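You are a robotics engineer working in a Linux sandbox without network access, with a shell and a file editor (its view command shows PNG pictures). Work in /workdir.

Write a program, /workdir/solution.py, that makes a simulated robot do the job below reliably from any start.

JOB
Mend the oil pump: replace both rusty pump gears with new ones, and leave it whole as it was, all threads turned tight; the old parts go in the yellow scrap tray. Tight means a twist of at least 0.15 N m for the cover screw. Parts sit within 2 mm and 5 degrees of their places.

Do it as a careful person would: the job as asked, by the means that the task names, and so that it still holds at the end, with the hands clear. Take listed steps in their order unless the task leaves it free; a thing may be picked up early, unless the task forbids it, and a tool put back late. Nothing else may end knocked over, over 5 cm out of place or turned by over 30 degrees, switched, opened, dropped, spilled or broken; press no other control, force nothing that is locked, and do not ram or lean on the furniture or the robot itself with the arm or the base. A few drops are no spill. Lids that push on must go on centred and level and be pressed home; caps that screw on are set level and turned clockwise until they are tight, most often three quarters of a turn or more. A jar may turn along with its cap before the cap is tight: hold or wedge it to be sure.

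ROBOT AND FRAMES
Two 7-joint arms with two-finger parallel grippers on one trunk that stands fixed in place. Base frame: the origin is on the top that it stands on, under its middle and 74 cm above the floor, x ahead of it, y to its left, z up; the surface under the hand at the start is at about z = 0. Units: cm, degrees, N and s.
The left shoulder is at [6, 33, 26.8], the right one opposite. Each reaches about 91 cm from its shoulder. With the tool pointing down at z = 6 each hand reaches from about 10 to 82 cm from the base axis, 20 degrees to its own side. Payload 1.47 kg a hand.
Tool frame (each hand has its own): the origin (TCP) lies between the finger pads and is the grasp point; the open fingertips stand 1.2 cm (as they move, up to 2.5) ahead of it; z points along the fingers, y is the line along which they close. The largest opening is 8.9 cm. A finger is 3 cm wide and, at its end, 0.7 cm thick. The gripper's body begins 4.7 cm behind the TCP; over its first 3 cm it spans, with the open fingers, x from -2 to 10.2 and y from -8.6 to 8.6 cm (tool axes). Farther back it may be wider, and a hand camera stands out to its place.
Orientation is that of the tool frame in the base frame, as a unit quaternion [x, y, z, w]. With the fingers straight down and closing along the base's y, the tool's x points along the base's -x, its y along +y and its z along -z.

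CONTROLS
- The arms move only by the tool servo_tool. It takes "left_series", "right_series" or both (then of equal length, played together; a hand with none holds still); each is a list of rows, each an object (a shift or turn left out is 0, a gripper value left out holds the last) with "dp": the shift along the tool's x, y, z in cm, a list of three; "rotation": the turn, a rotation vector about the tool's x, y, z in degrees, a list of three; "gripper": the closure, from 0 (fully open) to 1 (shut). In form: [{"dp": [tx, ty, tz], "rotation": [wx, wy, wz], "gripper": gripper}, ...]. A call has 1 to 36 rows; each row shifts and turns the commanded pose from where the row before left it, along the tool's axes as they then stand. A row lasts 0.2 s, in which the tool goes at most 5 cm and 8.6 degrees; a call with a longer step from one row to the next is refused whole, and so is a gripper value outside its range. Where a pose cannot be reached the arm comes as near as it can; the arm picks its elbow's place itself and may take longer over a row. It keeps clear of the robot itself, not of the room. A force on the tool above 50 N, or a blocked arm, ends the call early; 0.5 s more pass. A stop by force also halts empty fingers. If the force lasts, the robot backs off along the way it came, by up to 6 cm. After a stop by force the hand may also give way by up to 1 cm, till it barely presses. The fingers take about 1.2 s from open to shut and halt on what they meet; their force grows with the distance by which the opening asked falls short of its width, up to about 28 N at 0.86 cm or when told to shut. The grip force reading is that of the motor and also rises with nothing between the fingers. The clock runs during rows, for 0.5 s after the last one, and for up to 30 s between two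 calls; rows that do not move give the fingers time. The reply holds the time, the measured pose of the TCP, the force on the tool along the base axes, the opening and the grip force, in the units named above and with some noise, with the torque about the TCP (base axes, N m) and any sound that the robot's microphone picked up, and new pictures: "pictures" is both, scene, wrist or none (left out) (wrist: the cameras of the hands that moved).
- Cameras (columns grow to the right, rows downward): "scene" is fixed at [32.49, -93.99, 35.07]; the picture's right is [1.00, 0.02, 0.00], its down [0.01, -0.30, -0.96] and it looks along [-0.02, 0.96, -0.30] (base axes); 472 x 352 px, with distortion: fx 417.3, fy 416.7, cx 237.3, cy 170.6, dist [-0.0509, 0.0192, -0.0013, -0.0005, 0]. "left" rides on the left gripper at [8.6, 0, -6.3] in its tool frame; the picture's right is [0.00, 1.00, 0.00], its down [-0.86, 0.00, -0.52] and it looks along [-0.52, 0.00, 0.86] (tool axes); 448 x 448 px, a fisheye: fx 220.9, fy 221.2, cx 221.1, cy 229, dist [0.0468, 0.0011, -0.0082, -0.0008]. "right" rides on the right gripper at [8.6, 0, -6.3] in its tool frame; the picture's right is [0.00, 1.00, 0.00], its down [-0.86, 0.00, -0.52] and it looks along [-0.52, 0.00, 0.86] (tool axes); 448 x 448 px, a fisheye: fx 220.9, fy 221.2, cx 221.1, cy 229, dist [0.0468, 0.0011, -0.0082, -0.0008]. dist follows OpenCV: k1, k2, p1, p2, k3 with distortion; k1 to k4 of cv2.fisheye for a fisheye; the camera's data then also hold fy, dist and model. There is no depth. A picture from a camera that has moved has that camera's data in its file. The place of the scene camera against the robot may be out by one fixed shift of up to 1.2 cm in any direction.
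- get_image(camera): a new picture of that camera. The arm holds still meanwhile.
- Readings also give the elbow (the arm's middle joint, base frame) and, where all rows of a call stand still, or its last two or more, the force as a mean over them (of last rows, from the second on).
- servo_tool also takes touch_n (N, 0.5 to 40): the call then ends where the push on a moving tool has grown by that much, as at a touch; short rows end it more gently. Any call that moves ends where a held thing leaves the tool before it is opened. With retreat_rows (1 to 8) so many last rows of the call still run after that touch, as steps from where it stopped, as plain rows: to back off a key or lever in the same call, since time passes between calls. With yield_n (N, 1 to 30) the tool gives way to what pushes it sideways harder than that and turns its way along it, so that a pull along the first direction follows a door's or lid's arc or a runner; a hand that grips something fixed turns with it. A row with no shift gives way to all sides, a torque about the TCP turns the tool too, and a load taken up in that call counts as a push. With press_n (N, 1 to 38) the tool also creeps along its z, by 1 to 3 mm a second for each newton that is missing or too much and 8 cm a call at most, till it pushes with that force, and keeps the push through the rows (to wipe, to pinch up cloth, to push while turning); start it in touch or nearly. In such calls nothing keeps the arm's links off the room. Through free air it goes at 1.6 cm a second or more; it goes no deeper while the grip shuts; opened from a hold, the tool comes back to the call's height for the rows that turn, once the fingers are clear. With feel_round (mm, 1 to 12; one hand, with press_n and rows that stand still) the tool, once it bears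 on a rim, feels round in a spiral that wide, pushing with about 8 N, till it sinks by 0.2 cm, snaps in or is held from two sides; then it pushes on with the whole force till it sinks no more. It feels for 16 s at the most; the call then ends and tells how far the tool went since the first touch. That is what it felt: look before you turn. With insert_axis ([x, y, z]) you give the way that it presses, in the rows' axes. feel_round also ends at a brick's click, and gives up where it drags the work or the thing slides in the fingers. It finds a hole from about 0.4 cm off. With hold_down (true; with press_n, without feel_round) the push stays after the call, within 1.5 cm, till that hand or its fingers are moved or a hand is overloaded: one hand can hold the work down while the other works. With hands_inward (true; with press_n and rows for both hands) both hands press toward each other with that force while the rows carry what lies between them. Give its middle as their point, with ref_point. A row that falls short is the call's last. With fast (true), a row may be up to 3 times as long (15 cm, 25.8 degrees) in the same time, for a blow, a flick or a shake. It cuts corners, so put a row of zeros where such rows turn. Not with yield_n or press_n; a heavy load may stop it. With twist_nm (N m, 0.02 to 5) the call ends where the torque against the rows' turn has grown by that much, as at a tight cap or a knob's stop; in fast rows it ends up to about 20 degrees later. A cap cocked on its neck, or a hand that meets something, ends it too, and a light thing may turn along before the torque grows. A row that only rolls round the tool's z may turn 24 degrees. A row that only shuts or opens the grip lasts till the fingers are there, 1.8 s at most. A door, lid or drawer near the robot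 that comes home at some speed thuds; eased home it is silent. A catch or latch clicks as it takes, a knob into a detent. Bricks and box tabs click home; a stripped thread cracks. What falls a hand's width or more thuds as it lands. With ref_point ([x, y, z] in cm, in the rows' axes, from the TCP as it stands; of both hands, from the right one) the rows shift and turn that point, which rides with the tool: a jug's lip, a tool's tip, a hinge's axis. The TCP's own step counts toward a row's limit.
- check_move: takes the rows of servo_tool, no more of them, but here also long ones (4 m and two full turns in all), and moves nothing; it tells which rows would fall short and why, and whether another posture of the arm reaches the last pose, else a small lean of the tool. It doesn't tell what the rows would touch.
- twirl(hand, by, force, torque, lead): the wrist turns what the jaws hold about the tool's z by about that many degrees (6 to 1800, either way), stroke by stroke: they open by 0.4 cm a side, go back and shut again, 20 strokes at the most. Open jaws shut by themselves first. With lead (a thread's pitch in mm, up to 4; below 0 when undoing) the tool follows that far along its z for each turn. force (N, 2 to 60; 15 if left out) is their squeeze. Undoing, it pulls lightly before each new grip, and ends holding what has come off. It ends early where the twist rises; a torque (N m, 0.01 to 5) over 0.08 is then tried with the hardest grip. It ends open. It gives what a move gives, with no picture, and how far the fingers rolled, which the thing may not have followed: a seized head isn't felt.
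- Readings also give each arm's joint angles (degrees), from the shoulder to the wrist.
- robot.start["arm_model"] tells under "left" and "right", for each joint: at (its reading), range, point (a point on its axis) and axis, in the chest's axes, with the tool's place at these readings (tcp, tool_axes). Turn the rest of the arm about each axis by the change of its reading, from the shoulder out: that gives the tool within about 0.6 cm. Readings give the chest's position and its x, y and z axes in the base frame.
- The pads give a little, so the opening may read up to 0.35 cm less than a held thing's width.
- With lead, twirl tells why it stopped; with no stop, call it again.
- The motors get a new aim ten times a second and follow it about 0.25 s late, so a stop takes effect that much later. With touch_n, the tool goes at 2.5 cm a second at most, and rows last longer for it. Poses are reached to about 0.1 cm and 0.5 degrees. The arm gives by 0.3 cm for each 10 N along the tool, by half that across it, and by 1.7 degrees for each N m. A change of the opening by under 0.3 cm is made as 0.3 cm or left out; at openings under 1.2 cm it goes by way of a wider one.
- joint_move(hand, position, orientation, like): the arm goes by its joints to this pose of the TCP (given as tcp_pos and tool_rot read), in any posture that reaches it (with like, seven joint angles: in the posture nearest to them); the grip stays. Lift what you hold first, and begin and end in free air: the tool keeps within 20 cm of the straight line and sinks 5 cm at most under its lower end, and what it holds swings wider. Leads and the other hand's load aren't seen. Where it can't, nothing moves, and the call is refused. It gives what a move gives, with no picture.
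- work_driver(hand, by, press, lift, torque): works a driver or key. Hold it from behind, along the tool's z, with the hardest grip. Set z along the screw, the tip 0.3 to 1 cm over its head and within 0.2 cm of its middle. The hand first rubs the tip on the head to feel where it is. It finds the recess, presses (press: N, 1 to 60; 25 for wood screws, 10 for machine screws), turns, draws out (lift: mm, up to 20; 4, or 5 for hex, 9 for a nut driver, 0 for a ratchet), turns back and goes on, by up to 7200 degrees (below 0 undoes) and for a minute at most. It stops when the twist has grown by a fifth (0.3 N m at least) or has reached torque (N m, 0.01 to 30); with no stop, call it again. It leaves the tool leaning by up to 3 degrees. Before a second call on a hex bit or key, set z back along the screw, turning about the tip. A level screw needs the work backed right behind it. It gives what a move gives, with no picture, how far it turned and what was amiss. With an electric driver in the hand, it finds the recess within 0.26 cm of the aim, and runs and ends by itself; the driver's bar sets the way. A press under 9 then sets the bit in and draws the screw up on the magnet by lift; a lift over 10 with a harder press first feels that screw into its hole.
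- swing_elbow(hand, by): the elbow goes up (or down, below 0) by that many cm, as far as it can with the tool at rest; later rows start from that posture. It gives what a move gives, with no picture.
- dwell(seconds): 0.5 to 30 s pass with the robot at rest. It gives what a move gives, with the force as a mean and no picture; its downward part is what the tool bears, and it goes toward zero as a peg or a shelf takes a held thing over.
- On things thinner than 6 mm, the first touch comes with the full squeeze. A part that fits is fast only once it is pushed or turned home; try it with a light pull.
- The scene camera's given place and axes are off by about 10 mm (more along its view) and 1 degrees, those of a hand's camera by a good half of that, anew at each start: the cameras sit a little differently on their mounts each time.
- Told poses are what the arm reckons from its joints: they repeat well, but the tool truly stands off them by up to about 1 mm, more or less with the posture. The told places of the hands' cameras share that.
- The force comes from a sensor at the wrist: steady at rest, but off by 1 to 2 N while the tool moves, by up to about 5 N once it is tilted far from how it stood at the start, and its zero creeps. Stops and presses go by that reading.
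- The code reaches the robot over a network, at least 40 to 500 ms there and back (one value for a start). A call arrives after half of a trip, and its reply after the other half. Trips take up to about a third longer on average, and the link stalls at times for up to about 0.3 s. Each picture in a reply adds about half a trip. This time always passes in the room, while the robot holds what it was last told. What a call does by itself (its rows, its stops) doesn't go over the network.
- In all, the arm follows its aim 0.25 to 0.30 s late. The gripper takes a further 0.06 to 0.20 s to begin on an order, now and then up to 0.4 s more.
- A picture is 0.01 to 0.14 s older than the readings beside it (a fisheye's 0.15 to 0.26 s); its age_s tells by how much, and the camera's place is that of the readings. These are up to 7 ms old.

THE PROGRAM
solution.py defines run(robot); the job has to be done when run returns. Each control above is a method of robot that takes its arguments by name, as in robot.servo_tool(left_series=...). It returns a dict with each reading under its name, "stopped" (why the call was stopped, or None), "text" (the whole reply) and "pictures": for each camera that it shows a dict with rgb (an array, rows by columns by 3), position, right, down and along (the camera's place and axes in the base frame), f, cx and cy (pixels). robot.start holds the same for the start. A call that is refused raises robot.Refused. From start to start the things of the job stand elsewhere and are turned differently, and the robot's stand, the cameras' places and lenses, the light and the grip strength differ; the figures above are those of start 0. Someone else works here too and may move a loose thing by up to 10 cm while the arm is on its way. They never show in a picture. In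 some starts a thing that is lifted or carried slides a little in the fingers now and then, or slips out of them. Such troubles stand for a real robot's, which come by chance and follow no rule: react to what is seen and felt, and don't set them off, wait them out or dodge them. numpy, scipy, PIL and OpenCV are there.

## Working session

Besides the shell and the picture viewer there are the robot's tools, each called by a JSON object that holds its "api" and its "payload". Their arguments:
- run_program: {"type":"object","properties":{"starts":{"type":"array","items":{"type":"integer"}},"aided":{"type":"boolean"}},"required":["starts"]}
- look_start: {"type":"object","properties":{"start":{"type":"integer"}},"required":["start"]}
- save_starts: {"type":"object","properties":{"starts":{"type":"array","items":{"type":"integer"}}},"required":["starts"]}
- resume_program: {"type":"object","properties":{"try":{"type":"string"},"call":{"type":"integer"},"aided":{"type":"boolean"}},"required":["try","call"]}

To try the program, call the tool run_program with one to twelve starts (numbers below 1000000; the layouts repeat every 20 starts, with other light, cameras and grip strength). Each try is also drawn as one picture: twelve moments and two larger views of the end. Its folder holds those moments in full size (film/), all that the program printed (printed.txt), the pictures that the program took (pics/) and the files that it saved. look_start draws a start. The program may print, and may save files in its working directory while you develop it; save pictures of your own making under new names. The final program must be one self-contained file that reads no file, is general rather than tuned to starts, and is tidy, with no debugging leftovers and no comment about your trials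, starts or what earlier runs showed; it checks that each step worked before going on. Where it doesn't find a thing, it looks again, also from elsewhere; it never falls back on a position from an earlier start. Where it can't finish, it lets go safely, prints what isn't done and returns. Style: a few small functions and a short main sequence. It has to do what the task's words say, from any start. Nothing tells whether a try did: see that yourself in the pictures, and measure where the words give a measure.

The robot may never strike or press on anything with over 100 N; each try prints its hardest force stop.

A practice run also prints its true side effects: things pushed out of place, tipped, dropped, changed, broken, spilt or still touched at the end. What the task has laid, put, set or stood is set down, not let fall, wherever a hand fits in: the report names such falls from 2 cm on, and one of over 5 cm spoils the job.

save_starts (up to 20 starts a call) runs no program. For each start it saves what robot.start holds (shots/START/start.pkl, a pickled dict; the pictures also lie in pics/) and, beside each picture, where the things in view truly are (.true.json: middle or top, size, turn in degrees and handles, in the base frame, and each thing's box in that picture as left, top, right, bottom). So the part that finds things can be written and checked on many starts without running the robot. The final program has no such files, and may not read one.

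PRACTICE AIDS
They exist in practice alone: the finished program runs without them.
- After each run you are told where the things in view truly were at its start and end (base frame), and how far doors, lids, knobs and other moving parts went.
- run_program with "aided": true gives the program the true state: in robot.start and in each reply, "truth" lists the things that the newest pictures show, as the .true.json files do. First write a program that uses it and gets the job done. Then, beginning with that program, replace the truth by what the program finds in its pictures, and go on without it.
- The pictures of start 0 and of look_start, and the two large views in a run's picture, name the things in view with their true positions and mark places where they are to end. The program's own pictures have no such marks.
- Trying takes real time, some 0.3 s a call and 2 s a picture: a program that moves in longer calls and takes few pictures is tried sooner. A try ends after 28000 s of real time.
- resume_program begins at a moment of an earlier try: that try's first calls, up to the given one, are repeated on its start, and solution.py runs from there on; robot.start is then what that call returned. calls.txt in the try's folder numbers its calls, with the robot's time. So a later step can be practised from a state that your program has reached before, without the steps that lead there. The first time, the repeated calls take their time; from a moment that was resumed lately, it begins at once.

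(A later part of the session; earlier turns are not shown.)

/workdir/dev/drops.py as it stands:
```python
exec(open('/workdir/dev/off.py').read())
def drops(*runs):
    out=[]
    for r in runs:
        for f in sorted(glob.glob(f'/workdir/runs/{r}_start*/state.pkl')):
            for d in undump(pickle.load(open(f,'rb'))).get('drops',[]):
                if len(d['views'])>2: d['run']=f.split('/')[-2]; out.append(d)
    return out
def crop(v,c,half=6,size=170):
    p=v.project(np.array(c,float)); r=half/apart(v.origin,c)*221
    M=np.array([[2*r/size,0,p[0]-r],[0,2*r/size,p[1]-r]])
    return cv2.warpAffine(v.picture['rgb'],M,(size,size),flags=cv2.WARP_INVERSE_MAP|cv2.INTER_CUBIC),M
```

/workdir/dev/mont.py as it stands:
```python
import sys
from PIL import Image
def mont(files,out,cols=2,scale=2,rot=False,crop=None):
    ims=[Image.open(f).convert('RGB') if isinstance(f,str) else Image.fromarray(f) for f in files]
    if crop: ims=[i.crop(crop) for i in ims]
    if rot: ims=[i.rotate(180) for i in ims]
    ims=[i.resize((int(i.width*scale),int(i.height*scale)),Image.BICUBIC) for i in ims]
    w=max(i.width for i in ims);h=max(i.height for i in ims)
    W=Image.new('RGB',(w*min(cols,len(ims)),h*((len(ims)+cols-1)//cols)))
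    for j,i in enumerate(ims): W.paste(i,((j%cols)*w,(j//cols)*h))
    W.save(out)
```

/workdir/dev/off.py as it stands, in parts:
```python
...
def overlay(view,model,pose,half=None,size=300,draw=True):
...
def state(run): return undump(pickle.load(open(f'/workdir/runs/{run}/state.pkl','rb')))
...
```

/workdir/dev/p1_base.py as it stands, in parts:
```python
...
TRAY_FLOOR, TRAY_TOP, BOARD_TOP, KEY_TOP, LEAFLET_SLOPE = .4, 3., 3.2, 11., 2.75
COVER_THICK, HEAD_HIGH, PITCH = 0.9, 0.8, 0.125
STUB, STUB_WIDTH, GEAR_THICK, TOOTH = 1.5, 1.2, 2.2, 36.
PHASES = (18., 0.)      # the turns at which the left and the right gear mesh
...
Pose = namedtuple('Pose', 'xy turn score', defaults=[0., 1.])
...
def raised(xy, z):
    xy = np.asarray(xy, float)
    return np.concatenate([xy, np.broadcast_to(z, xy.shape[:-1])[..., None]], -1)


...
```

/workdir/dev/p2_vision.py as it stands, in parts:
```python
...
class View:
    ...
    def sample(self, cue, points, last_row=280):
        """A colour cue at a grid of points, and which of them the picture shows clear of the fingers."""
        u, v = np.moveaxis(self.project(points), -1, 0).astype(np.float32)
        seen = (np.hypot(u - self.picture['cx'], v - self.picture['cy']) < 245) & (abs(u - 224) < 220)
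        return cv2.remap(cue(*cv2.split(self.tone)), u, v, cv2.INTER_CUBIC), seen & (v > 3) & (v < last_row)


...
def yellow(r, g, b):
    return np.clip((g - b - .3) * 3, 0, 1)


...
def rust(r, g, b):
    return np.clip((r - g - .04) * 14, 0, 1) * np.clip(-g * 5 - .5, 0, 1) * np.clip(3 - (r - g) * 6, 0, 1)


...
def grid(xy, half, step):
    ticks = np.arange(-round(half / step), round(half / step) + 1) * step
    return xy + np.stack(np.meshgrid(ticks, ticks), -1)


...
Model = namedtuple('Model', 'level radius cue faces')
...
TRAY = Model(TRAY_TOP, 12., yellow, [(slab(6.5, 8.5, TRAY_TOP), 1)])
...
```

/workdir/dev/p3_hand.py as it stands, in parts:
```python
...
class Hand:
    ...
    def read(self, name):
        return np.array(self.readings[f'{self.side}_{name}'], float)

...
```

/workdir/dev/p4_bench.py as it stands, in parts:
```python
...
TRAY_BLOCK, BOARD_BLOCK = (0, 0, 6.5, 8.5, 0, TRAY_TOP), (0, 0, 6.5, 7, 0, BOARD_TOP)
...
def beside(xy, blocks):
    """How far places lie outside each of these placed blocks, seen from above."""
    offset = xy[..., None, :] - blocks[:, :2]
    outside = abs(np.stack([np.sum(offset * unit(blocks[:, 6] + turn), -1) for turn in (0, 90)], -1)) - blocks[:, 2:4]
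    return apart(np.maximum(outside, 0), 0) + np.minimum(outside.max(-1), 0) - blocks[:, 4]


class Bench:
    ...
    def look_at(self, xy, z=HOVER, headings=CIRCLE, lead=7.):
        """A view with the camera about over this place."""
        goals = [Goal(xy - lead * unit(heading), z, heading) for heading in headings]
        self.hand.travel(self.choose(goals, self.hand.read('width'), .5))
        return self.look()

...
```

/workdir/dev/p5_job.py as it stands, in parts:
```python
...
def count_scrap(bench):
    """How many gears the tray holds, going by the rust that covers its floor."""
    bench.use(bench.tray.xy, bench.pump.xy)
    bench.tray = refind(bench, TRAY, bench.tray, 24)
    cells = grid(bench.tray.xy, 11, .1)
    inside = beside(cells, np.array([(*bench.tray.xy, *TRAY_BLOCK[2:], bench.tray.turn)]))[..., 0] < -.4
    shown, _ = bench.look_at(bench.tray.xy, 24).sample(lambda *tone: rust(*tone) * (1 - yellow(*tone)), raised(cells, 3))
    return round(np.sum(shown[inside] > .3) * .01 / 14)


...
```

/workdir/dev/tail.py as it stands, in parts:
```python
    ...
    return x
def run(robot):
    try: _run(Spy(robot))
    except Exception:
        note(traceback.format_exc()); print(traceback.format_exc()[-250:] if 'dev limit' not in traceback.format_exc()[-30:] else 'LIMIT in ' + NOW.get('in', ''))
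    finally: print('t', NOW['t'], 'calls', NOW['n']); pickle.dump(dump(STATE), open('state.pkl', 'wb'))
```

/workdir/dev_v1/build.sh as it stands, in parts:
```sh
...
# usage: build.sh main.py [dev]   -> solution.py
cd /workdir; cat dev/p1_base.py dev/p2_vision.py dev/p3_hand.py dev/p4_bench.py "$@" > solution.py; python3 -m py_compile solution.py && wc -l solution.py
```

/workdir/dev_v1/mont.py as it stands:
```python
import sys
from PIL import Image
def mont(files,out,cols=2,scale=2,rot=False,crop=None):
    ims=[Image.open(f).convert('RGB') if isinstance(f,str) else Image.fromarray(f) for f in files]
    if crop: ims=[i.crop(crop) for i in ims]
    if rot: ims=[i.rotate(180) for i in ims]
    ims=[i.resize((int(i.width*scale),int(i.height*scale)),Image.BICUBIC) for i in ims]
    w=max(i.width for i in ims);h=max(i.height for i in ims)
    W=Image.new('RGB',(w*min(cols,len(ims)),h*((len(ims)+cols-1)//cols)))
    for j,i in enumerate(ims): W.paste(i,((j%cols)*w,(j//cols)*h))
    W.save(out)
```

{"api": "run_program", "payload": {"starts": [0,9,16,17], "aided": true}}

```text
start 0: the program ran to its end; ended at 1501 s after 885 calls; force stops 0; side effects: none; picture: runs/024_start0/film.png
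truly, at the start (base frame, cm): new pump gear middle [19.2, 23.3, 2.6], turned 179.0 degrees; new pump gear middle [19.8, -0.7, 2.6], turned 132.0 degrees; pump cover middle [27.2, -12.0, 6.1], turned -90.0 degrees; cover screw middle [23.7, -8.9, 5.4], turned -90.0 degrees; cover screw middle [30.7, -15.1, 5.4], turned -90.0 degrees; yellow scrap tray top [28.1, -35.9, 0.4], turned -52.0 degrees; leaflet middle [58.1, -21.6, 13.3], turned -71.0 degrees; red hex key middle [24.7, 15.6, 5.7], turned -63.0 degrees; yellow scrap tray middle [28.1, -35.9, 1.5], turned -52.0 degrees; gear board middle [21.0, 13.7, 1.6], turned -63.0 degrees
truly, at the end (base frame, cm): new pump gear middle [19.2, 23.3, 2.6], turned 179.0 degrees; new pump gear middle [19.8, -0.7, 2.6], turned 132.0 degrees; pump cover middle [12.5, -9.9, 1.3], turned -45.0 degrees; cover screw middle [7.7, -10.2, 1.1], turned -166.0 degrees; cover screw middle [17.3, -9.7, 1.1], turned -150.0 degrees; rusty pump gear middle [26.1, -33.1, 3.0], turned -137.0 degrees; rusty pump gear middle [30.1, -38.6, 3.0], turned -132.0 degrees; yellow scrap tray top [28.1, -35.9, 0.4], turned -52.0 degrees; red hex key middle [24.7, 15.6, 5.7], turned -63.0 degrees; gear board middle [21.0, 13.7, 1.6], turned -63.0 degrees; yellow scrap tray middle [28.1, -35.9, 1.5], turned -52.0 degrees
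scrap_gear: an old gear is not in the tray
scrap_gear: the fingers did not get hold of a part
scrap_gear: the fingers did not get hold of a part
LIMIT in 
t 1500.8 calls 885

start 9: the program ran to its end; ended at 1502 s after 1162 calls; force stops 0; side effects: none; picture: runs/024_start9/film.png
truly, at the start (base frame, cm): new pump gear middle [35.6, 17.4, 2.1], turned -53.0 degrees; new pump gear middle [26.5, 42.8, 2.6], turned 31.0 degrees; pump cover middle [27.2, 8.0, 6.1], turned -90.0 degrees; cover screw middle [23.7, 11.1, 5.4], turned -90.0 degrees; cover screw middle [30.7, 4.9, 5.4], turned -90.0 degrees; yellow scrap tray top [21.9, -21.3, 0.4], turned -120.0 degrees; leaflet middle [64.5, 2.6, 13.3], turned -92.0 degrees; red hex key middle [39.2, 26.7, 5.7], turned -101.0 degrees; gear board middle [35.1, 27.5, 1.6], turned -101.0 degrees
truly, at the end (base frame, cm): new pump gear middle [35.6, 17.4, 2.1], turned -53.0 degrees; new pump gear middle [26.5, 42.8, 2.6], turned 31.0 degrees; pump cover middle [42.0, 8.0, 1.3], turned -105.0 degrees; cover screw middle [39.5, 11.9, 1.1], turned 133.0 degrees; cover screw middle [44.6, 4.1, 1.1], turned 131.0 degrees; rusty pump gear middle [23.7, -18.3, 3.0], turned -107.0 degrees; rusty pump gear middle [27.2, 6.2, 3.7], turned -71.0 degrees; yellow scrap tray top [21.9, -21.3, 0.4], turned -120.0 degrees; yellow scrap tray middle [21.9, -21.3, 1.5], turned -120.0 degrees; red hex key middle [39.2, 26.7, 5.7], turned -101.0 degrees; gear board middle [35.1, 27.5, 1.6], turned -101.0 degrees; leaflet middle [64.5, 2.6, 13.3], turned -92.0 degrees
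scrap_gear: an old gear is not in the tray
scrap_gear: an old gear was found nowhere
scrap_gear: an old gear was found nowhere
scrap_gear: an old gear was found nowhere
LIMIT in 
t 1501.6 calls 1162

start 16: the program ran to its end; ended at 1500 s after 1125 calls; force stops 0; side effects: none; picture: runs/024_start16/film.png
truly, at the start (base frame, cm): new pump gear middle [18.6, 0.8, 2.6], turned 12.0 degrees; new pump gear middle [35.3, -7.3, 2.2], turned 154.0 degrees; pump cover middle [27.2, -17.0, 6.1], turned -90.0 degrees; cover screw middle [23.7, -13.9, 5.4], turned -90.0 degrees; cover screw middle [30.7, -20.1, 5.4], turned -90.0 degrees; yellow scrap tray top [27.6, -36.0, 0.4], turned -87.0 degrees; red hex key middle [43.4, -1.1, 5.7], turned -117.0 degrees; gear board middle [39.7, 0.8, 1.6], turned -117.0 degrees; leaflet middle [64.6, -14.5, 13.3], turned -91.0 degrees; yellow scrap tray middle [27.6, -36.0, 1.5], turned -87.0 degrees
truly, at the end (base frame, cm): new pump gear middle [18.6, 0.8, 2.6], turned 12.0 degrees; new pump gear middle [35.3, -7.3, 2.2], turned 154.0 degrees; pump cover middle [42.0, -17.0, 1.3], turned -105.0 degrees; cover screw middle [39.4, -13.0, 1.1], turned 129.0 degrees; cover screw middle [44.6, -20.8, 1.1], turned 137.0 degrees; rusty pump gear middle [27.5, -32.5, 3.0], turned -124.0 degrees; gudgeon pin middle [27.7, -107.0, 3.8], turned -90.0 degrees
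scrap_gear: an old gear is not in the tray
scrap_gear: there is no room for the fingers
scrap_gear: the fingers did not get hold of a part
LIMIT in 
t 1500.3 calls 1125

start 17: the program ran to its end; ended at 1503 s after 1036 calls; force stops 0; side effects: none; picture: runs/024_start17/film.png
truly, at the start (base frame, cm): new pump gear middle [17.4, 18.6, 2.6], turned 122.0 degrees; new pump gear middle [20.0, 32.4, 2.6], turned -124.0 degrees; pump cover middle [27.2, 8.0, 6.1], turned -90.0 degrees; cover screw middle [23.7, 11.1, 5.4], turned -90.0 degrees; cover screw middle [30.7, 4.9, 5.4], turned -90.0 degrees; yellow scrap tray top [29.9, -22.0, 0.4], turned -69.0 degrees; red hex key middle [42.4, 27.0, 5.7], turned -85.0 degrees; gear board middle [38.2, 26.6, 1.6], turned -85.0 degrees; leaflet middle [62.0, -0.7, 13.3], turned -90.0 degrees; yellow scrap tray middle [29.9, -22.0, 1.5], turned -69.0 degrees
truly, at the end (base frame, cm): new pump gear middle [17.4, 18.6, 2.6], turned 122.0 degrees; new pump gear middle [20.0, 32.4, 2.6], turned -124.0 degrees; pump cover middle [14.0, -4.9, 1.3], turned -75.0 degrees; cover screw middle [9.7, -2.7, 1.1], turned 162.0 degrees; cover screw middle [18.1, -6.9, 1.1], turned 153.0 degrees; rusty pump gear middle [28.6, -18.8, 3.0], turned -123.0 degrees; rusty pump gear middle [31.1, -25.5, 3.0], turned -118.0 degrees; yellow scrap tray top [29.9, -22.0, 0.4], turned -69.0 degrees; yellow scrap tray middle [29.9, -22.0, 1.5], turned -69.0 degrees; leaflet middle [62.0, -0.7, 13.3], turned -90.0 degrees
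scrap_gear: an old gear is not in the tray
scrap_gear: an old gear was found nowhere
scrap_gear: an old gear was found nowhere
LIMIT in 
t 1502.8 calls 1036
```

```bash
cd /workdir; cat > /tmp/b.py <<'E'
exec(open('/workdir/dev/off.py').read())
ims=[]
for r in ('024_start0','024_start9','024_start16','024_start17'):
    S=state(r); V=[(n,v) for n,s,w,v in S['views'] if w.endswith('count_scrap')]
    tray=Pose(*S['bench']['tray'])
    for n,v in V[:2]+V[-1:]:
        m=Model(3.,9,lambda *tone: rust(*tone) * (1 - yellow(*tone)),TRAY.faces)
        for d in (False,'cue'): ims.append(overlay(v,m,tray,11,260,d))
mont(ims,'/tmp/o.png',6,1)
E
python3 /tmp/b.py
```

```text
(no output)
```

View /tmp/o.png

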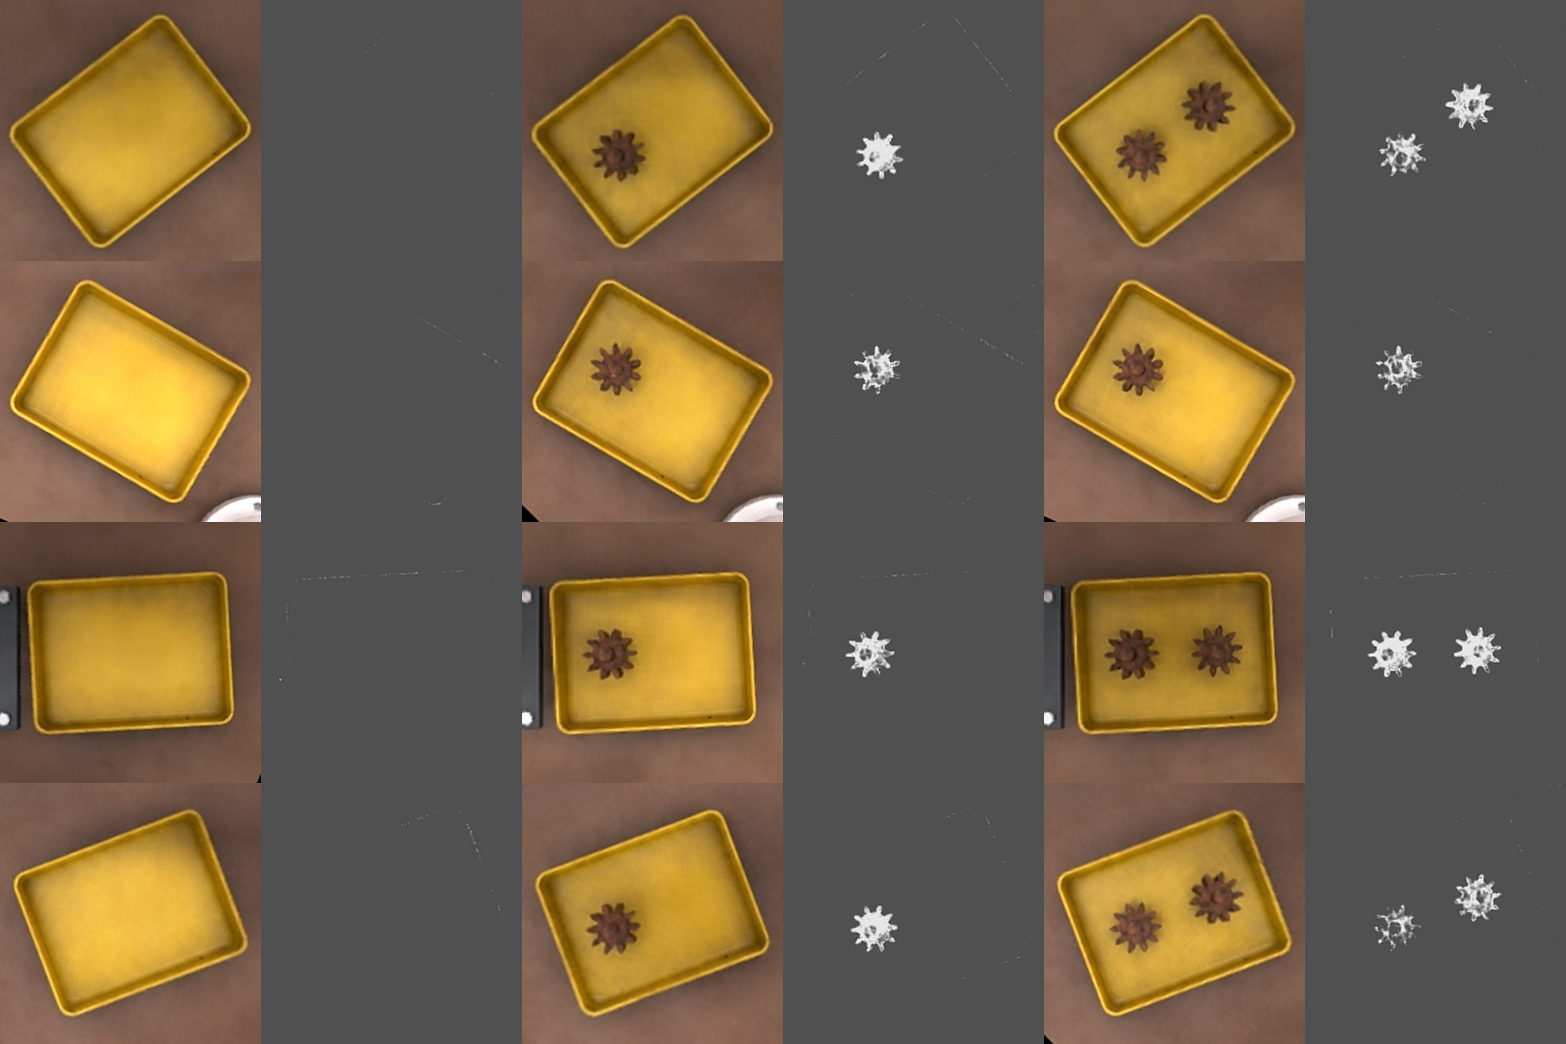

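```bash
cd /workdir; cat > /tmp/b.py <<'E'
exec(open('/workdir/dev/drops.py').read())
def area(v,tray):
    cells = grid(tray.xy, 11, .1)
    inside = beside(cells, np.array([(*tray.xy, *TRAY_BLOCK[2:], tray.turn)]))[..., 0] < -.6
    shown,_=v.sample(yellow,raised(cells,3))
    return round(np.sum(shown[inside]<.5)*.01,1)
for r in ('024_start0','024_start9','024_start16','024_start17'):
    S=state(r); V=[(n,v) for n,s,w,v in S['views'] if w.endswith('count_scrap')]
    tray=Pose(*S['bench']['tray'])
    print(r,[float(area(v,tray)) for n,v in V])
    v=V[-1][1]; cells=grid(tray.xy,5,.1); t=[v.sample(lambda *t:t[k],raised(cells,3))[0] for k in range(3)]
    m=yellow(*t)<.1; m=ndimage.binary_erosion(m,iterations=2)
    print([np.percentile(x[m],[5,50,95]).round(2) for x in (t[0]-t[1],t[1]-t[2],t[1])])
for d in drops('022'):
    if 'rusty' in d['name']: print(d['run'],d['truth']['centre'],d['truth']['tilt'],end='; ')
E
python3 /tmp/b.py
```

```text
024_start0 [0.0, 9.1, 9.4, 20.1, 20.5, 19.8, 20.2]
[array([0.07, 0.13, 0.17]), array([-0.  ,  0.06,  0.15]), array([-0.46, -0.28, -0.1 ])]
024_start9 [0.1, 10.2, 10.1, 10.5, 10.8, 10.5]
[array([0.07, 0.13, 0.21]), array([0.02, 0.08, 0.2 ]), array([-0.44, -0.22, -0.08])]
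024_start16 [0.0, 10.0, 10.3, 20.0, 19.6, 18.7, 18.9]
[array([0.07, 0.13, 0.18]), array([0.01, 0.08, 0.16]), array([-0.6 , -0.4 , -0.21])]
024_start17 [0.0, 9.5, 9.6, 21.0, 20.3, 21.3, 21.3]
[array([0.07, 0.13, 0.18]), array([0.  , 0.07, 0.14]), array([-0.39, -0.21, -0.03])]
022_start13 [22.1, 2.5, 3.0] 46; 022_start14 [27.3, -20.1, 5.1] 15; 022_start19 [21.8, -16.9, 2.2] 45; 022_start19 [22.3, -6.7, 4.9] 58; 022_start4 [28.5, -10.9, 5.9] 1; 022_start5 [29.4, -26.4, 2.1] 90; 022_start5 [27.2, -10.8, 4.8] 133; 022_start6 [17.2, -10.2, 5.1] 28; 022_start7 [31.0, -26.5, 2.1] 90; 022_start7 [-2.0, -63.6, 2.1] 90; 
```

```bash
cd /workdir; python3 - <<'E'
p='dev/p5_job.py'; s=open(p).read()
s=s.replace('''"""How many gears the tray holds, going by the rust that covers its floor."""''','''"""How many gears the tray holds, going by how much of its floor is covered."""''')
s=s.replace("""[..., 0] < -.4
    shown, _ = bench.look_at(bench.tray.xy, 24).sample(lambda *tone: rust(*tone) * (1 - yellow(*tone)), raised(cells, 3))
    return round(np.sum(shown[inside] > .3) * .01 / 14)""","""[..., 0] < -.6
    shown, _ = bench.look_at(bench.tray.xy, 24).sample(yellow, raised(cells, TRAY_TOP))
    return round(np.sum(shown[inside] < .5) * .01 / GEAR_AREA)""")
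open(p,'w').write(s)
p='dev/p1_base.py'; s=open(p).read()
s=s.replace("STUB, STUB_WIDTH, GEAR_THICK, TOOTH = 1.5, 1.2, 2.2, 36.","STUB, STUB_WIDTH, GEAR_THICK, GEAR_AREA, TOOTH = 1.5, 1.2, 2.2, 11., 36.")
open(p,'w').write(s)
p='dev/tail.py'; s=open(p).read()
s=s.replace("def run(robot):","""_fh = free_hand
def free_hand(bench):
    NOW['fails'] = NOW.get('fails', 0) + 1
    if NOW['fails'] > globals().get('FAILS', 1): raise TimeoutError('dev limit')
    _fh(bench)
def run(robot):""")
open(p,'w').write(s)
E
dev/build.sh dev/p5_job.py dev/tail.py
```

```text
1298 solution.py
```

{"api": "run_program", "payload": {"starts": [0,9,16,17], "aided": true}}

```text
start 0: the program ran to its end; ended at 562 s after 285 calls; force stops 0; side effects: none; picture: runs/025_start0/film.png
truly, at the start (base frame, cm): new pump gear middle [19.2, 23.3, 2.6], turned 179.0 degrees; new pump gear middle [19.8, -0.7, 2.6], turned 132.0 degrees; pump cover middle [27.2, -12.0, 6.1], turned -90.0 degrees; cover screw middle [23.7, -8.9, 5.4], turned -90.0 degrees; cover screw middle [30.7, -15.1, 5.4], turned -90.0 degrees; yellow scrap tray top [28.1, -35.9, 0.4], turned -52.0 degrees; leaflet middle [58.1, -21.6, 13.3], turned -71.0 degrees; red hex key middle [24.7, 15.6, 5.7], turned -63.0 degrees; yellow scrap tray middle [28.1, -35.9, 1.5], turned -52.0 degrees; gear board middle [21.0, 13.7, 1.6], turned -63.0 degrees
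truly, at the end (base frame, cm): new pump gear middle [14.5, 26.8, 2.1], turned -69.0 degrees; new pump gear middle [27.2, -10.2, 3.7], turned 126.0 degrees; pump cover middle [12.0, -10.1, 1.3], turned -45.0 degrees; cover screw middle [7.3, -10.3, 1.1], turned -167.0 degrees; cover screw middle [16.8, -9.7, 1.1], turned -154.0 degrees; rusty pump gear middle [26.0, -33.2, 3.0], turned -139.0 degrees; rusty pump gear middle [30.3, -38.6, 3.0], turned -132.0 degrees; yellow scrap tray top [28.1, -35.9, 0.4], turned -52.0 degrees; red hex key middle [24.8, 15.4, 5.7], turned -63.0 degrees; gear board middle [21.0, 13.7, 1.6], turned -63.0 degrees; gudgeon pin middle [27.7, -102.0, 3.8], turned -90.0 degrees; pin board middle [30.5, -102.0, 2.4], turned -90.0 degrees; connecting rod middle [36.0, -113.0, 8.0], turned -90.0 degrees
fit_gear: a part slipped out of the fingers
fit_gear: a stray gear could not be moved
LIMIT in 
t 560.7 calls 285

start 9: the program ran to its end; ended at 801 s after 429 calls; force stops 0; side effects: none; picture: runs/025_start9/film.png
truly, at the start (base frame, cm): new pump gear middle [35.6, 17.4, 2.1], turned -53.0 degrees; new pump gear middle [26.5, 42.8, 2.6], turned 31.0 degrees; pump cover middle [27.2, 8.0, 6.1], turned -90.0 degrees; cover screw middle [23.7, 11.1, 5.4], turned -90.0 degrees; cover screw middle [30.7, 4.9, 5.4], turned -90.0 degrees; yellow scrap tray top [21.9, -21.3, 0.4], turned -120.0 degrees; leaflet middle [64.5, 2.6, 13.3], turned -92.0 degrees; red hex key middle [39.2, 26.7, 5.7], turned -101.0 degrees; gear board middle [35.1, 27.5, 1.6], turned -101.0 degrees
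truly, at the end (base frame, cm): pump cover middle [27.2, 7.9, 6.1], turned -89.0 degrees; cover screw middle [23.7, 11.1, 5.4], turned 110.0 degrees; rusty pump gear middle [23.6, -18.3, 3.0], turned -102.0 degrees; yellow scrap tray top [21.9, -21.3, 0.4], turned -120.0 degrees; connecting rod middle [36.0, -93.0, 8.0], turned -90.0 degrees; gudgeon pin middle [27.7, -82.0, 3.8], turned -90.0 degrees; new piston middle [24.0, -95.5, 2.4], turned -66.0 degrees; rod rack middle [36.0, -93.0, 5.1], turned -90.0 degrees; pin board middle [30.5, -82.0, 2.4], turned -90.0 degrees
t 800.9 calls 429

start 16: the program ran to its end; ended at 1016 s after 554 calls; force stops 0; side effects: none; picture: runs/025_start16/film.png
truly, at the start (base frame, cm): new pump gear middle [18.6, 0.8, 2.6], turned 12.0 degrees; new pump gear middle [35.3, -7.3, 2.2], turned 154.0 degrees; pump cover middle [27.2, -17.0, 6.1], turned -90.0 degrees; cover screw middle [23.7, -13.9, 5.4], turned -90.0 degrees; cover screw middle [30.7, -20.1, 5.4], turned -90.0 degrees; yellow scrap tray top [27.6, -36.0, 0.4], turned -87.0 degrees; red hex key middle [43.4, -1.1, 5.7], turned -117.0 degrees; gear board middle [39.7, 0.8, 1.6], turned -117.0 degrees; leaflet middle [64.6, -14.5, 13.3], turned -91.0 degrees; yellow scrap tray middle [27.6, -36.0, 1.5], turned -87.0 degrees
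truly, at the end (base frame, cm): new pump gear middle [27.2, -15.2, 3.7], turned -90.0 degrees; new pump gear middle [27.1, -18.8, 3.7], turned 143.0 degrees; pump cover middle [27.2, -17.0, 6.1], turned -90.0 degrees; cover screw middle [23.7, -13.9, 5.4], turned 113.0 degrees; cover screw middle [30.7, -20.1, 5.4], turned 94.0 degrees; rusty pump gear middle [27.4, -32.5, 3.0], turned -123.0 degrees; rusty pump gear middle [27.7, -39.5, 3.0], turned -117.0 degrees; yellow scrap tray top [27.6, -36.0, 0.4], turned -87.0 degrees; gudgeon pin middle [27.7, -107.0, 3.8], turned -90.0 degrees
fit_gear: a part slipped out of the fingers
t 1015.9 calls 554

start 17: the program ran to its end; ended at 591 s after 399 calls; force stops 0; side effects: none; picture: runs/025_start17/film.png
truly, at the start (base frame, cm): new pump gear middle [17.4, 18.6, 2.6], turned 122.0 degrees; new pump gear middle [20.0, 32.4, 2.6], turned -124.0 degrees; pump cover middle [27.2, 8.0, 6.1], turned -90.0 degrees; cover screw middle [23.7, 11.1, 5.4], turned -90.0 degrees; cover screw middle [30.7, 4.9, 5.4], turned -90.0 degrees; yellow scrap tray top [29.9, -22.0, 0.4], turned -69.0 degrees; red hex key middle [42.4, 27.0, 5.7], turned -85.0 degrees; gear board middle [38.2, 26.6, 1.6], turned -85.0 degrees; leaflet middle [62.0, -0.7, 13.3], turned -90.0 degrees; yellow scrap tray middle [29.9, -22.0, 1.5], turned -69.0 degrees
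truly, at the end (base frame, cm): new pump gear middle [17.4, 18.6, 2.6], turned 122.0 degrees; new pump gear middle [12.8, 8.1, 2.2], turned 93.0 degrees; pump cover middle [14.0, -4.9, 1.3], turned -75.0 degrees; cover screw middle [9.8, -2.8, 1.1], turned 163.0 degrees; cover screw middle [18.2, -6.9, 1.1], turned 155.0 degrees; rusty pump gear middle [28.7, -18.8, 3.0], turned -123.0 degrees; rusty pump gear middle [31.1, -25.5, 3.0], turned -117.0 degrees; yellow scrap tray top [29.9, -22.0, 0.4], turned -69.0 degrees; leaflet middle [62.0, -0.7, 13.3], turned -90.0 degrees; red hex key middle [42.4, 27.0, 5.7], turned -85.0 degrees; gear board middle [38.2, 26.6, 1.6], turned -85.0 degrees; yellow scrap tray middle [29.9, -22.0, 1.5], turned -69.0 degrees; connecting rod middle [36.0, -93.0, 8.0], turned -90.0 degrees; gudgeon pin middle [27.7, -82.0, 3.8], turned -90.0 degrees; new piston middle [24.0, -95.5, 2.4], turned -66.0 degrees; rod rack middle [36.0, -93.0, 5.1], turned -90.0 degrees
fit_gear: the fingers did not get hold of a part
fit_gear: a place is out of reach
LIMIT in 
t 590.8 calls 399
```

```bash
cd /workdir; W=190 dev/lg 025_start0 "> fit_gear 1" 0 200 1 | grep -v "^[ 0-9.]*#[0-9]* [lr] [0-9]* \[.*Tz [-0-9.]* *$" | tail -60
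```

```text
 429.4 #211 > find_gear 
 429.4 #211 > inspect [19. 23.5]
 479.3 #241 = calibrate list7 P([ 27.17 -11.96],0.04,26) -> P([ 27.26 -12.04],0.25,26)
 495.6 #249 = locate [,] M(3.7,steel) [19. 23.5] 3 0.15 arr(15,) 0.60 -> P([19.29 23.24],-1.01,0.86)
 495.6 #249 = locate [,] M(3.7,steel) [19.29 23.24] 0.40 0.05 arr(15,) 0.50 -> P([19.29 23.24],-0.75,0.85)
 495.6 #249 < inspect P([19.29 23.24],3.70,-0.75,0)
 495.6 #249 < find_gear P([19.29 23.24],3.70,-0.75,0)
 495.6 #249 > shift_gear P([19.29 23.24],3.70,-0.75,0)
 502.5 #254 > take l BY_STUB_ASLANT P([19.29 23.24],3.70,-0.75,0) G([19.4 23.23],6.61,-6.30,-12)
 516.5 #256 l 9 t3 [19.42,23.28,6.66] h-6.3 w 3.19 F [-0.30,0.20,0.00] Tz 0.00 
 516.5 #256 = lower l 6.61 slow=0.50 beyond=0.00 -> 0.00
 521.0 #258 l 7 t14 [19.36,23.31,9.43] h-6.3 w 1.20 F [-0.30,0.00,-1.90] Tz -0.01 
 521.0 #258 > set_down [36.5 4. ] 3.70
 523.3 #260 l 18 [19.45,23.19,18.85] h-6.2 w 0.00 F [-0.40,-0.10,0.00] Tz -0.01 STOP6 the held thing lef
 523.3 #260 ! set_down Trouble('a part slipped out of the fingers')
 523.3 #260 ! shift_gear Trouble('a part slipped out of the fingers')
 523.3 #260 ! insert_gear Trouble('a part slipped out of the fingers')
 523.3 #260 ! fit_gear Trouble('a part slipped out of the fingers')
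 523.3 #260 > free_hand 
 524.7 #261 > fit_gear 1
 524.7 #261 > seated_gear 1 steel
 529.4 #265 pic left new gear[14.5, 26.8, 2.1]y-69T90 red hex key[24.8, 15.4, 5.7]y-63T2
 536.0 #269 = locate [,] M(4.8,steel) [ 27.26 -13.79] 0.60 0.05 arr(15,) 0.50 -> P([ 27.38 -13.47],20.37,0.17)
 536.0 #269 > insert_gear 1
 536.0 #269 > find_gear 
 536.0 #269 > fetch_stray 
 536.0 #269 ! choose Trouble('a place is out of reach')
 560.7 #285 ! choose Trouble('a place is out of reach')
 560.7 #285 = carve [,,,] grey arr(71, 71, 2) arr(71, 71) -> P([14.44 26.77],2.85,128.83,0)
 560.7 #285 > snatch BY_TEETH P([14.44 26.77],2.85,128.83,0) arr(24,)
 560.7 #285 ! choose Trouble('a place is out of reach')
 560.7 #285 ! choose Trouble('a place is out of reach')
 560.7 #285 ! choose Trouble('a place is out of reach')
 560.7 #285 ! choose Trouble('a place is out of reach')
 560.7 #285 ! choose Trouble('a place is out of reach')
 560.7 #285 ! choose Trouble('a place is out of reach')
 560.7 #285 ! choose Trouble('a place is out of reach')
 560.7 #285 ! choose Trouble('a place is out of reach')
 560.7 #285 ! choose Trouble('a place is out of reach')
 560.7 #285 ! choose Trouble('a place is out of reach')
 560.7 #285 ! snatch Trouble('there is no room for the fingers')
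 560.7 #285 ! fetch_stray Trouble('a stray gear could not be moved')
 560.7 #285 ! find_gear Trouble('a stray gear could not be moved')
 560.7 #285 ! insert_gear Trouble('a stray gear could not be moved')
 560.7 #285 ! fit_gear Trouble('a stray gear could not be moved')
 560.7 #285 Traceback (most recent call last):
 File "solution.py", line 1295, in run
 try: _run(Spy(robot))
 ~~~~^^^^^^^^^^^^
 File "solution.py", line 1195, in run
 if not persist(bench, *step):
 ~~~~~~~^^^^^^^^^^^^^^
 File "solution.py", line 1171, in persist
 free_hand(bench)
 ~~~~~~~~~^^^^^^^
 File "solution.py", line 1292, in free_hand
 if NOW['fails'] > globals().get('FAILS', 1): raise TimeoutError('dev limit')
 ^^^^^^^^^^^^^^^^^^^^^^^^^^^^^^^
TimeoutError: dev limit
```

```bash
cd /workdir; W=190 dev/lg 025_start17 "> fit_gear 0" 0 400 1 | grep -v "^[ 0-9.]*#[0-9]* [lr] [0-9]* \[.*Tz [-0-9.]* *$" | tail -100
```

```text
 482.6 #302 check left left hand would fall short: row 29 (row 29: joint 2, 4 at its end (1 is at the shoulder); short by 2.4 cm and 0.0 degrees; another posture of the arm reaches the last 
 482.6 #303 check left left hand would fall short: row 13 (row 13: joint 2, 4 at its end (1 is at the shoulder); short by 2.2 cm and 0.0 degrees; another posture of the arm reaches the last 
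 482.6 #303 ! choose Trouble('a place is out of reach')
 482.6 #304 check left left hand would fall short: row 10 (row 10: joint 2, 4 at its end (1 is at the shoulder); short by 2.0 cm and 0.0 degrees; another posture of the arm reaches the last 
 482.6 #305 check left left hand would fall short: row 9 (row 9: joint 2, 4 at its end (1 is at the shoulder); short by 2.0 cm and 0.0 degrees; another posture of the arm reaches the last po
 482.6 #306 check left left hand would fall short: row 33 (row 33: joint 2, 4 at its end (1 is at the shoulder); short by 2.0 cm and 0.0 degrees; another posture of the arm reaches the last 
 482.6 #307 check left left hand would fall short: row 12 (row 12: joint 2, 4 at its end (1 is at the shoulder); short by 2.0 cm and 0.0 degrees; another posture of the arm reaches the last 
 482.6 #308 check left left hand would fall short: row 7 (row 7: joint 2, 4 at its end (1 is at the shoulder); short by 2.0 cm and 0.0 degrees; another posture of the arm reaches the last po
 482.6 #309 check left left hand would fall short: row 31 (row 31: joint 2, 4 at its end (1 is at the shoulder); short by 1.9 cm and 0.0 degrees; another posture of the arm reaches the last 
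 482.6 #310 check left left hand would fall short: row 35 (row 35: joint 2, 4 at its end (1 is at the shoulder); short by 2.1 cm and 0.0 degrees; another posture of the arm reaches the last 
 482.6 #311 check left left hand would fall short: row 14 (row 14: joint 2, 4 at its end (1 is at the shoulder); short by 2.0 cm and 0.0 degrees; another posture of the arm reaches the last 
 482.6 #312 check left left hand would fall short: row 29 (row 29: joint 2, 4 at its end (1 is at the shoulder); short by 2.1 cm and 0.0 degrees; another posture of the arm reaches the last 
 482.6 #313 check left left hand would fall short: row 13 (row 13: joint 2, 4 at its end (1 is at the shoulder); short by 2.0 cm and 0.0 degrees; another posture of the arm reaches the last 
 482.6 #313 ! choose Trouble('a place is out of reach')
 482.6 #314 check left left hand would fall short: row 10 (row 10: joint 2, 4 at its end (1 is at the shoulder); short by 1.7 cm and 0.0 degrees; another posture of the arm reaches the last 
 482.6 #315 check left left hand would fall short: row 9 (row 9: joint 2, 4 at its end (1 is at the shoulder); short by 1.7 cm and 0.0 degrees; another posture of the arm reaches the last po
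 482.6 #316 check left left hand would fall short: row 33 (row 33: joint 2, 4 at its end (1 is at the shoulder); short by 1.6 cm and 0.0 degrees; another posture of the arm reaches the last 
 482.6 #317 check left left hand would fall short: row 12 (row 12: joint 2, 4 at its end (1 is at the shoulder); short by 1.7 cm and 0.0 degrees; another posture of the arm reaches the last 
 482.6 #318 check left left hand would fall short: row 7 (row 7: joint 2, 4 at its end (1 is at the shoulder); short by 1.7 cm and 0.0 degrees; another posture of the arm reaches the last po
 482.6 #319 check left left hand would fall short: row 31 (row 31: joint 2, 4 at its end (1 is at the shoulder); short by 1.2 cm and 0.0 degrees; another posture of the arm reaches the last 
 482.6 #320 check left left hand would fall short: row 35 (row 35: joint 2, 4 at its end (1 is at the shoulder); short by 1.8 cm and 0.0 degrees; another posture of the arm reaches the last 
 482.6 #321 check left left hand would fall short: row 14 (row 14: joint 2, 4 at its end (1 is at the shoulder); short by 1.7 cm and 0.0 degrees; another posture of the arm reaches the last 
 482.6 #322 check left left hand would fall short: row 29 (row 29: joint 2, 4 at its end (1 is at the shoulder); short by 1.8 cm and 0.0 degrees; another posture of the arm reaches the last 
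 482.6 #323 check left left hand would fall short: row 13 (row 13: joint 2, 4 at its end (1 is at the shoulder); short by 1.3 cm and 0.0 degrees; another posture of the arm reaches the last 
 482.6 #323 ! choose Trouble('a place is out of reach')
 482.6 #324 check left left hand would fall short: row 10 (row 10: joint 2, 4 at its end (1 is at the shoulder); short by 1.1 cm and 0.0 degrees; another posture of the arm reaches the last 
 482.6 #325 check left left hand would fall short: row 9 (row 9: joint 2, 4 at its end (1 is at the shoulder); short by 1.1 cm and 0.0 degrees; another posture of the arm reaches the last po
 482.6 #326 check left left hand would fall short: row 33 (row 33: joint 2, 4 at its end (1 is at the shoulder); short by 1.1 cm and 0.0 degrees; another posture of the arm reaches the last 
 482.6 #327 check left left hand would fall short: row 12 (row 12: joint 2, 4 at its end (1 is at the shoulder); short by 1.1 cm and 0.0 degrees; another posture of the arm reaches the last 
 482.6 #328 check left left hand would fall short: row 7 (row 7: joint 2, 4 at its end (1 is at the shoulder); short by 1.1 cm and 0.0 degrees; another posture of the arm reaches the last po
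 482.6 #329 check left left hand would fall short: row 31 (row 31: joint 2, 4 at its end (1 is at the shoulder); short by 1.1 cm and 0.0 degrees; another posture of the arm reaches the last 
 482.6 #330 check left left hand would fall short: row 35 (row 35: joint 2, 4 at its end (1 is at the shoulder); short by 1.2 cm and 0.0 degrees; another posture of the arm reaches the last 
 482.6 #331 check left left hand would fall short: row 14 (row 14: joint 2, 4 at its end (1 is at the shoulder); short by 1.1 cm and 0.0 degrees; another posture of the arm reaches the last 
 482.6 #332 check left left hand would fall short: row 29 (row 29: joint 2, 4 at its end (1 is at the shoulder); short by 1.2 cm and 0.0 degrees; another posture of the arm reaches the last 
 482.6 #333 check left left hand would fall short: row 13 (row 13: joint 2, 4 at its end (1 is at the shoulder); short by 1.3 cm and 0.0 degrees; another posture of the arm reaches the last 
 482.6 #333 ! choose Trouble('a place is out of reach')
 482.6 #334 check left left hand would fall short: row 9 (row 9: joint 2, 4 at its end (1 is at the shoulder); short by 1.1 cm and 0.0 degrees; another posture of the arm reaches the last po
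 482.6 #335 check left left hand would fall short: row 8 (row 8: joint 2, 4 at its end (1 is at the shoulder); short by 1.1 cm and 0.0 degrees; another posture of the arm reaches the last po
 482.6 #336 check left left hand would fall short: row 32 (row 32: joint 2, 4 at its end (1 is at the shoulder); short by 1.1 cm and 0.0 degrees; another posture of the arm reaches the last 
 482.6 #337 check left left hand would fall short: row 11 (row 11: joint 2, 4 at its end (1 is at the shoulder); short by 1.1 cm and 0.0 degrees; another posture of the arm reaches the last 
 482.6 #338 check left left hand would fall short: row 6 (row 6: joint 2, 4 at its end (1 is at the shoulder); short by 1.1 cm and 0.0 degrees; another posture of the arm reaches the last po
 482.6 #339 check left left hand would fall short: row 30 (row 30: joint 2, 4 at its end (1 is at the shoulder); short by 1.0 cm and 0.0 degrees; another posture of the arm reaches the last 
 482.6 #340 check left left hand would fall short: row 34 (row 34: joint 2, 4 at its end (1 is at the shoulder); short by 1.2 cm and 0.0 degrees; another posture of the arm reaches the last 
 482.6 #341 check left left hand would fall short: row 13 (row 13: joint 2, 4 at its end (1 is at the shoulder); short by 1.1 cm and 0.0 degrees; another posture of the arm reaches the last 
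 482.6 #342 check left left hand would fall short: row 28 (row 28: joint 2, 4 at its end (1 is at the shoulder); short by 1.2 cm and 0.0 degrees; another posture of the arm reaches the last 
 482.6 #343 check left left hand would fall short: row 36 (row 36: joint 2, 4 at its end (1 is at the shoulder); short by 1.0 cm and 0.0 degrees; another posture of the arm reaches the last 
 482.6 #343 ! choose Trouble('a place is out of reach')
 482.6 #344 check left left hand would fall short: row 9 (row 9: joint 2, 4 at its end (1 is at the shoulder); short by 0.8 cm and 0.0 degrees; another posture of the arm reaches the last po
 482.6 #345 check left left hand would fall short: row 8 (row 8: joint 2, 4 at its end (1 is at the shoulder); short by 0.8 cm and 0.0 degrees; another posture of the arm reaches the last po
 482.6 #346 check left left hand would fall short: row 32 (row 32: joint 2, 4 at its end (1 is at the shoulder); short by 0.7 cm and 0.0 degrees; another posture of the arm reaches the last 
 482.6 #347 check left left hand would fall short: row 11 (row 11: joint 2, 4 at its end (1 is at the shoulder); short by 0.9 cm and 0.0 degrees; another posture of the arm reaches the last 
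 482.6 #348 check left left hand would fall short: row 6 (row 6: joint 2, 4 at its end (1 is at the shoulder); short by 0.8 cm and 0.0 degrees; another posture of the arm reaches the last po
 482.6 #349 check left left hand would fall short: row 30 (row 30: joint 2, 4 at its end (1 is at the shoulder); short by 0.6 cm and 0.0 degrees; another posture of the arm reaches the last 
 482.6 #350 check left left hand would fall short: row 34 (row 34: joint 2, 4 at its end (1 is at the shoulder); short by 0.9 cm and 0.0 degrees; another posture of the arm reaches the last 
 482.6 #351 check left left hand would fall short: row 13 (row 13: joint 2, 4 at its end (1 is at the shoulder); short by 0.9 cm and 0.0 degrees; another posture of the arm reaches the last 
 482.6 #352 check left left hand would fall short: row 28 (row 28: joint 2, 4 at its end (1 is at the shoulder); short by 0.9 cm and 0.0 degrees; another posture of the arm reaches the last 
 482.6 #353 check left left hand would fall short: row 36 (row 36: joint 2, 4 at its end (1 is at the shoulder); short by 0.6 cm and 0.0 degrees; another posture of the arm reaches the last 
 482.6 #353 ! choose Trouble('a place is out of reach')
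 482.6 #354 > take l BY_TEETH P([19.48 24. ],2.30,170.44,0) G([19.48 24. ],5.95,60.00,0.00)
 519.7 #356 l 15 t3 [19.60,23.91,6.01] h60.3 w 7.20 F [0.80,-0.40,-0.10] Tz -0.01 
 519.7 #356 = lower l 5.95 slow=1.30 beyond=0.00 -> 0.00
 524.0 #358 l 7 t14 [19.49,23.98,8.75] h60.3 w 2.56 F [0.70,-0.40,-1.90] Tz -0.02 
 524.0 #358 > set_down [12.5 8. ] 2.24
 536.0 #361 l 33 t3 [12.52,7.99,6.29] h24.6 w 2.56 F [0.50,-0.40,-1.80] Tz -0.01 STOP25 the force on the t
 536.0 #361 = lower l 6.02 slow=2.50 beyond=1.00 -> 0.27
 538.8 #363 < set_down P([12.5 8. ],2.24,135.00,0)
 538.8 #363 < fetch_stray P([12.5 8. ],2.24,135.00,0)
 538.8 #363 > inspect [12.5 8. ]
 544.7 #367 pic left new gear[12.8, 8.1, 2.2]y93T134
 550.4 #371 = locate [,] M(3.7,steel) [12.5 8. ] 3 0.15 arr(15,) 0.60 -> P([12.21 7.53],13.89,0.34)
 550.4 #371 = locate [,] M(3.7,steel) [12.21 7.53] 0.40 0.05 arr(15,) 0.50 -> P([12.14 7.58],12.69,0.32)
 553.8 #375 ! choose Trouble('a place is out of reach')
 572.9 #391 = locate list7 M(2.2,steel) [12.5 8. ] 3 0.15 arr(46,) 0.70 -> P([12.84 8.45],225.70,0.33)
 572.9 #391 = locate list7 M(2.2,steel) [12.5 8. ] 3 0.15 arr(46,) 0.70 -> P([12.98 8.19],216.23,0.43)
 572.9 #391 = locate list7 M(2.2,steel) [12.5 8. ] 3 0.15 arr(46,) 0.70 -> P([13.15 7.98],205.66,0.42)
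 572.9 #391 = locate list7 M(2.1,steel) [12.5 8. ] 3 0.15 arr(24,) 0.70 -> P([13.12 6.39],20.58,0.12)
 572.9 #391 = locate list7 M(2.1,steel) [12.5 8. ] 3 0.15 arr(24,) 0.70 -> P([10.6 8.59],138.78,0.11)
 572.9 #391 = locate list7 M(2.1,steel) [12.5 8. ] 3 0.15 arr(24,) 0.70 -> P([13.19 6.21],19.63,0.11)
 572.9 #391 < inspect P([12.34 7.73],3.00,216.23,46)
 572.9 #391 < find_gear P([12.34 7.73],3.00,216.23,46)
 572.9 #391 > shift_gear P([12.34 7.73],3.00,216.23,46)
 590.8 #399 ! choose Trouble('a place is out of reach')
 590.8 #399 ! shift_gear Trouble('a place is out of reach')
 590.8 #399 ! insert_gear Trouble('a place is out of reach')
 590.8 #399 ! fit_gear Trouble('a place is out of reach')
 590.8 #399 Traceback (most recent call last):
 File "solution.py", line 1295, in run
 try: _run(Spy(robot))
 ~~~~^^^^^^^^^^^^
 File "solution.py", line 1195, in run
 if not persist(bench, *step):
 ~~~~~~~^^^^^^^^^^^^^^
 File "solution.py", line 1171, in persist
 free_hand(bench)
 ~~~~~~~~~^^^^^^^
 File "solution.py", line 1292, in free_hand
 if NOW['fails'] > globals().get('FAILS', 1): raise TimeoutError('dev limit')
 ^^^^^^^^^^^^^^^^^^^^^^^^^^^^^^^
TimeoutError: dev limit
```

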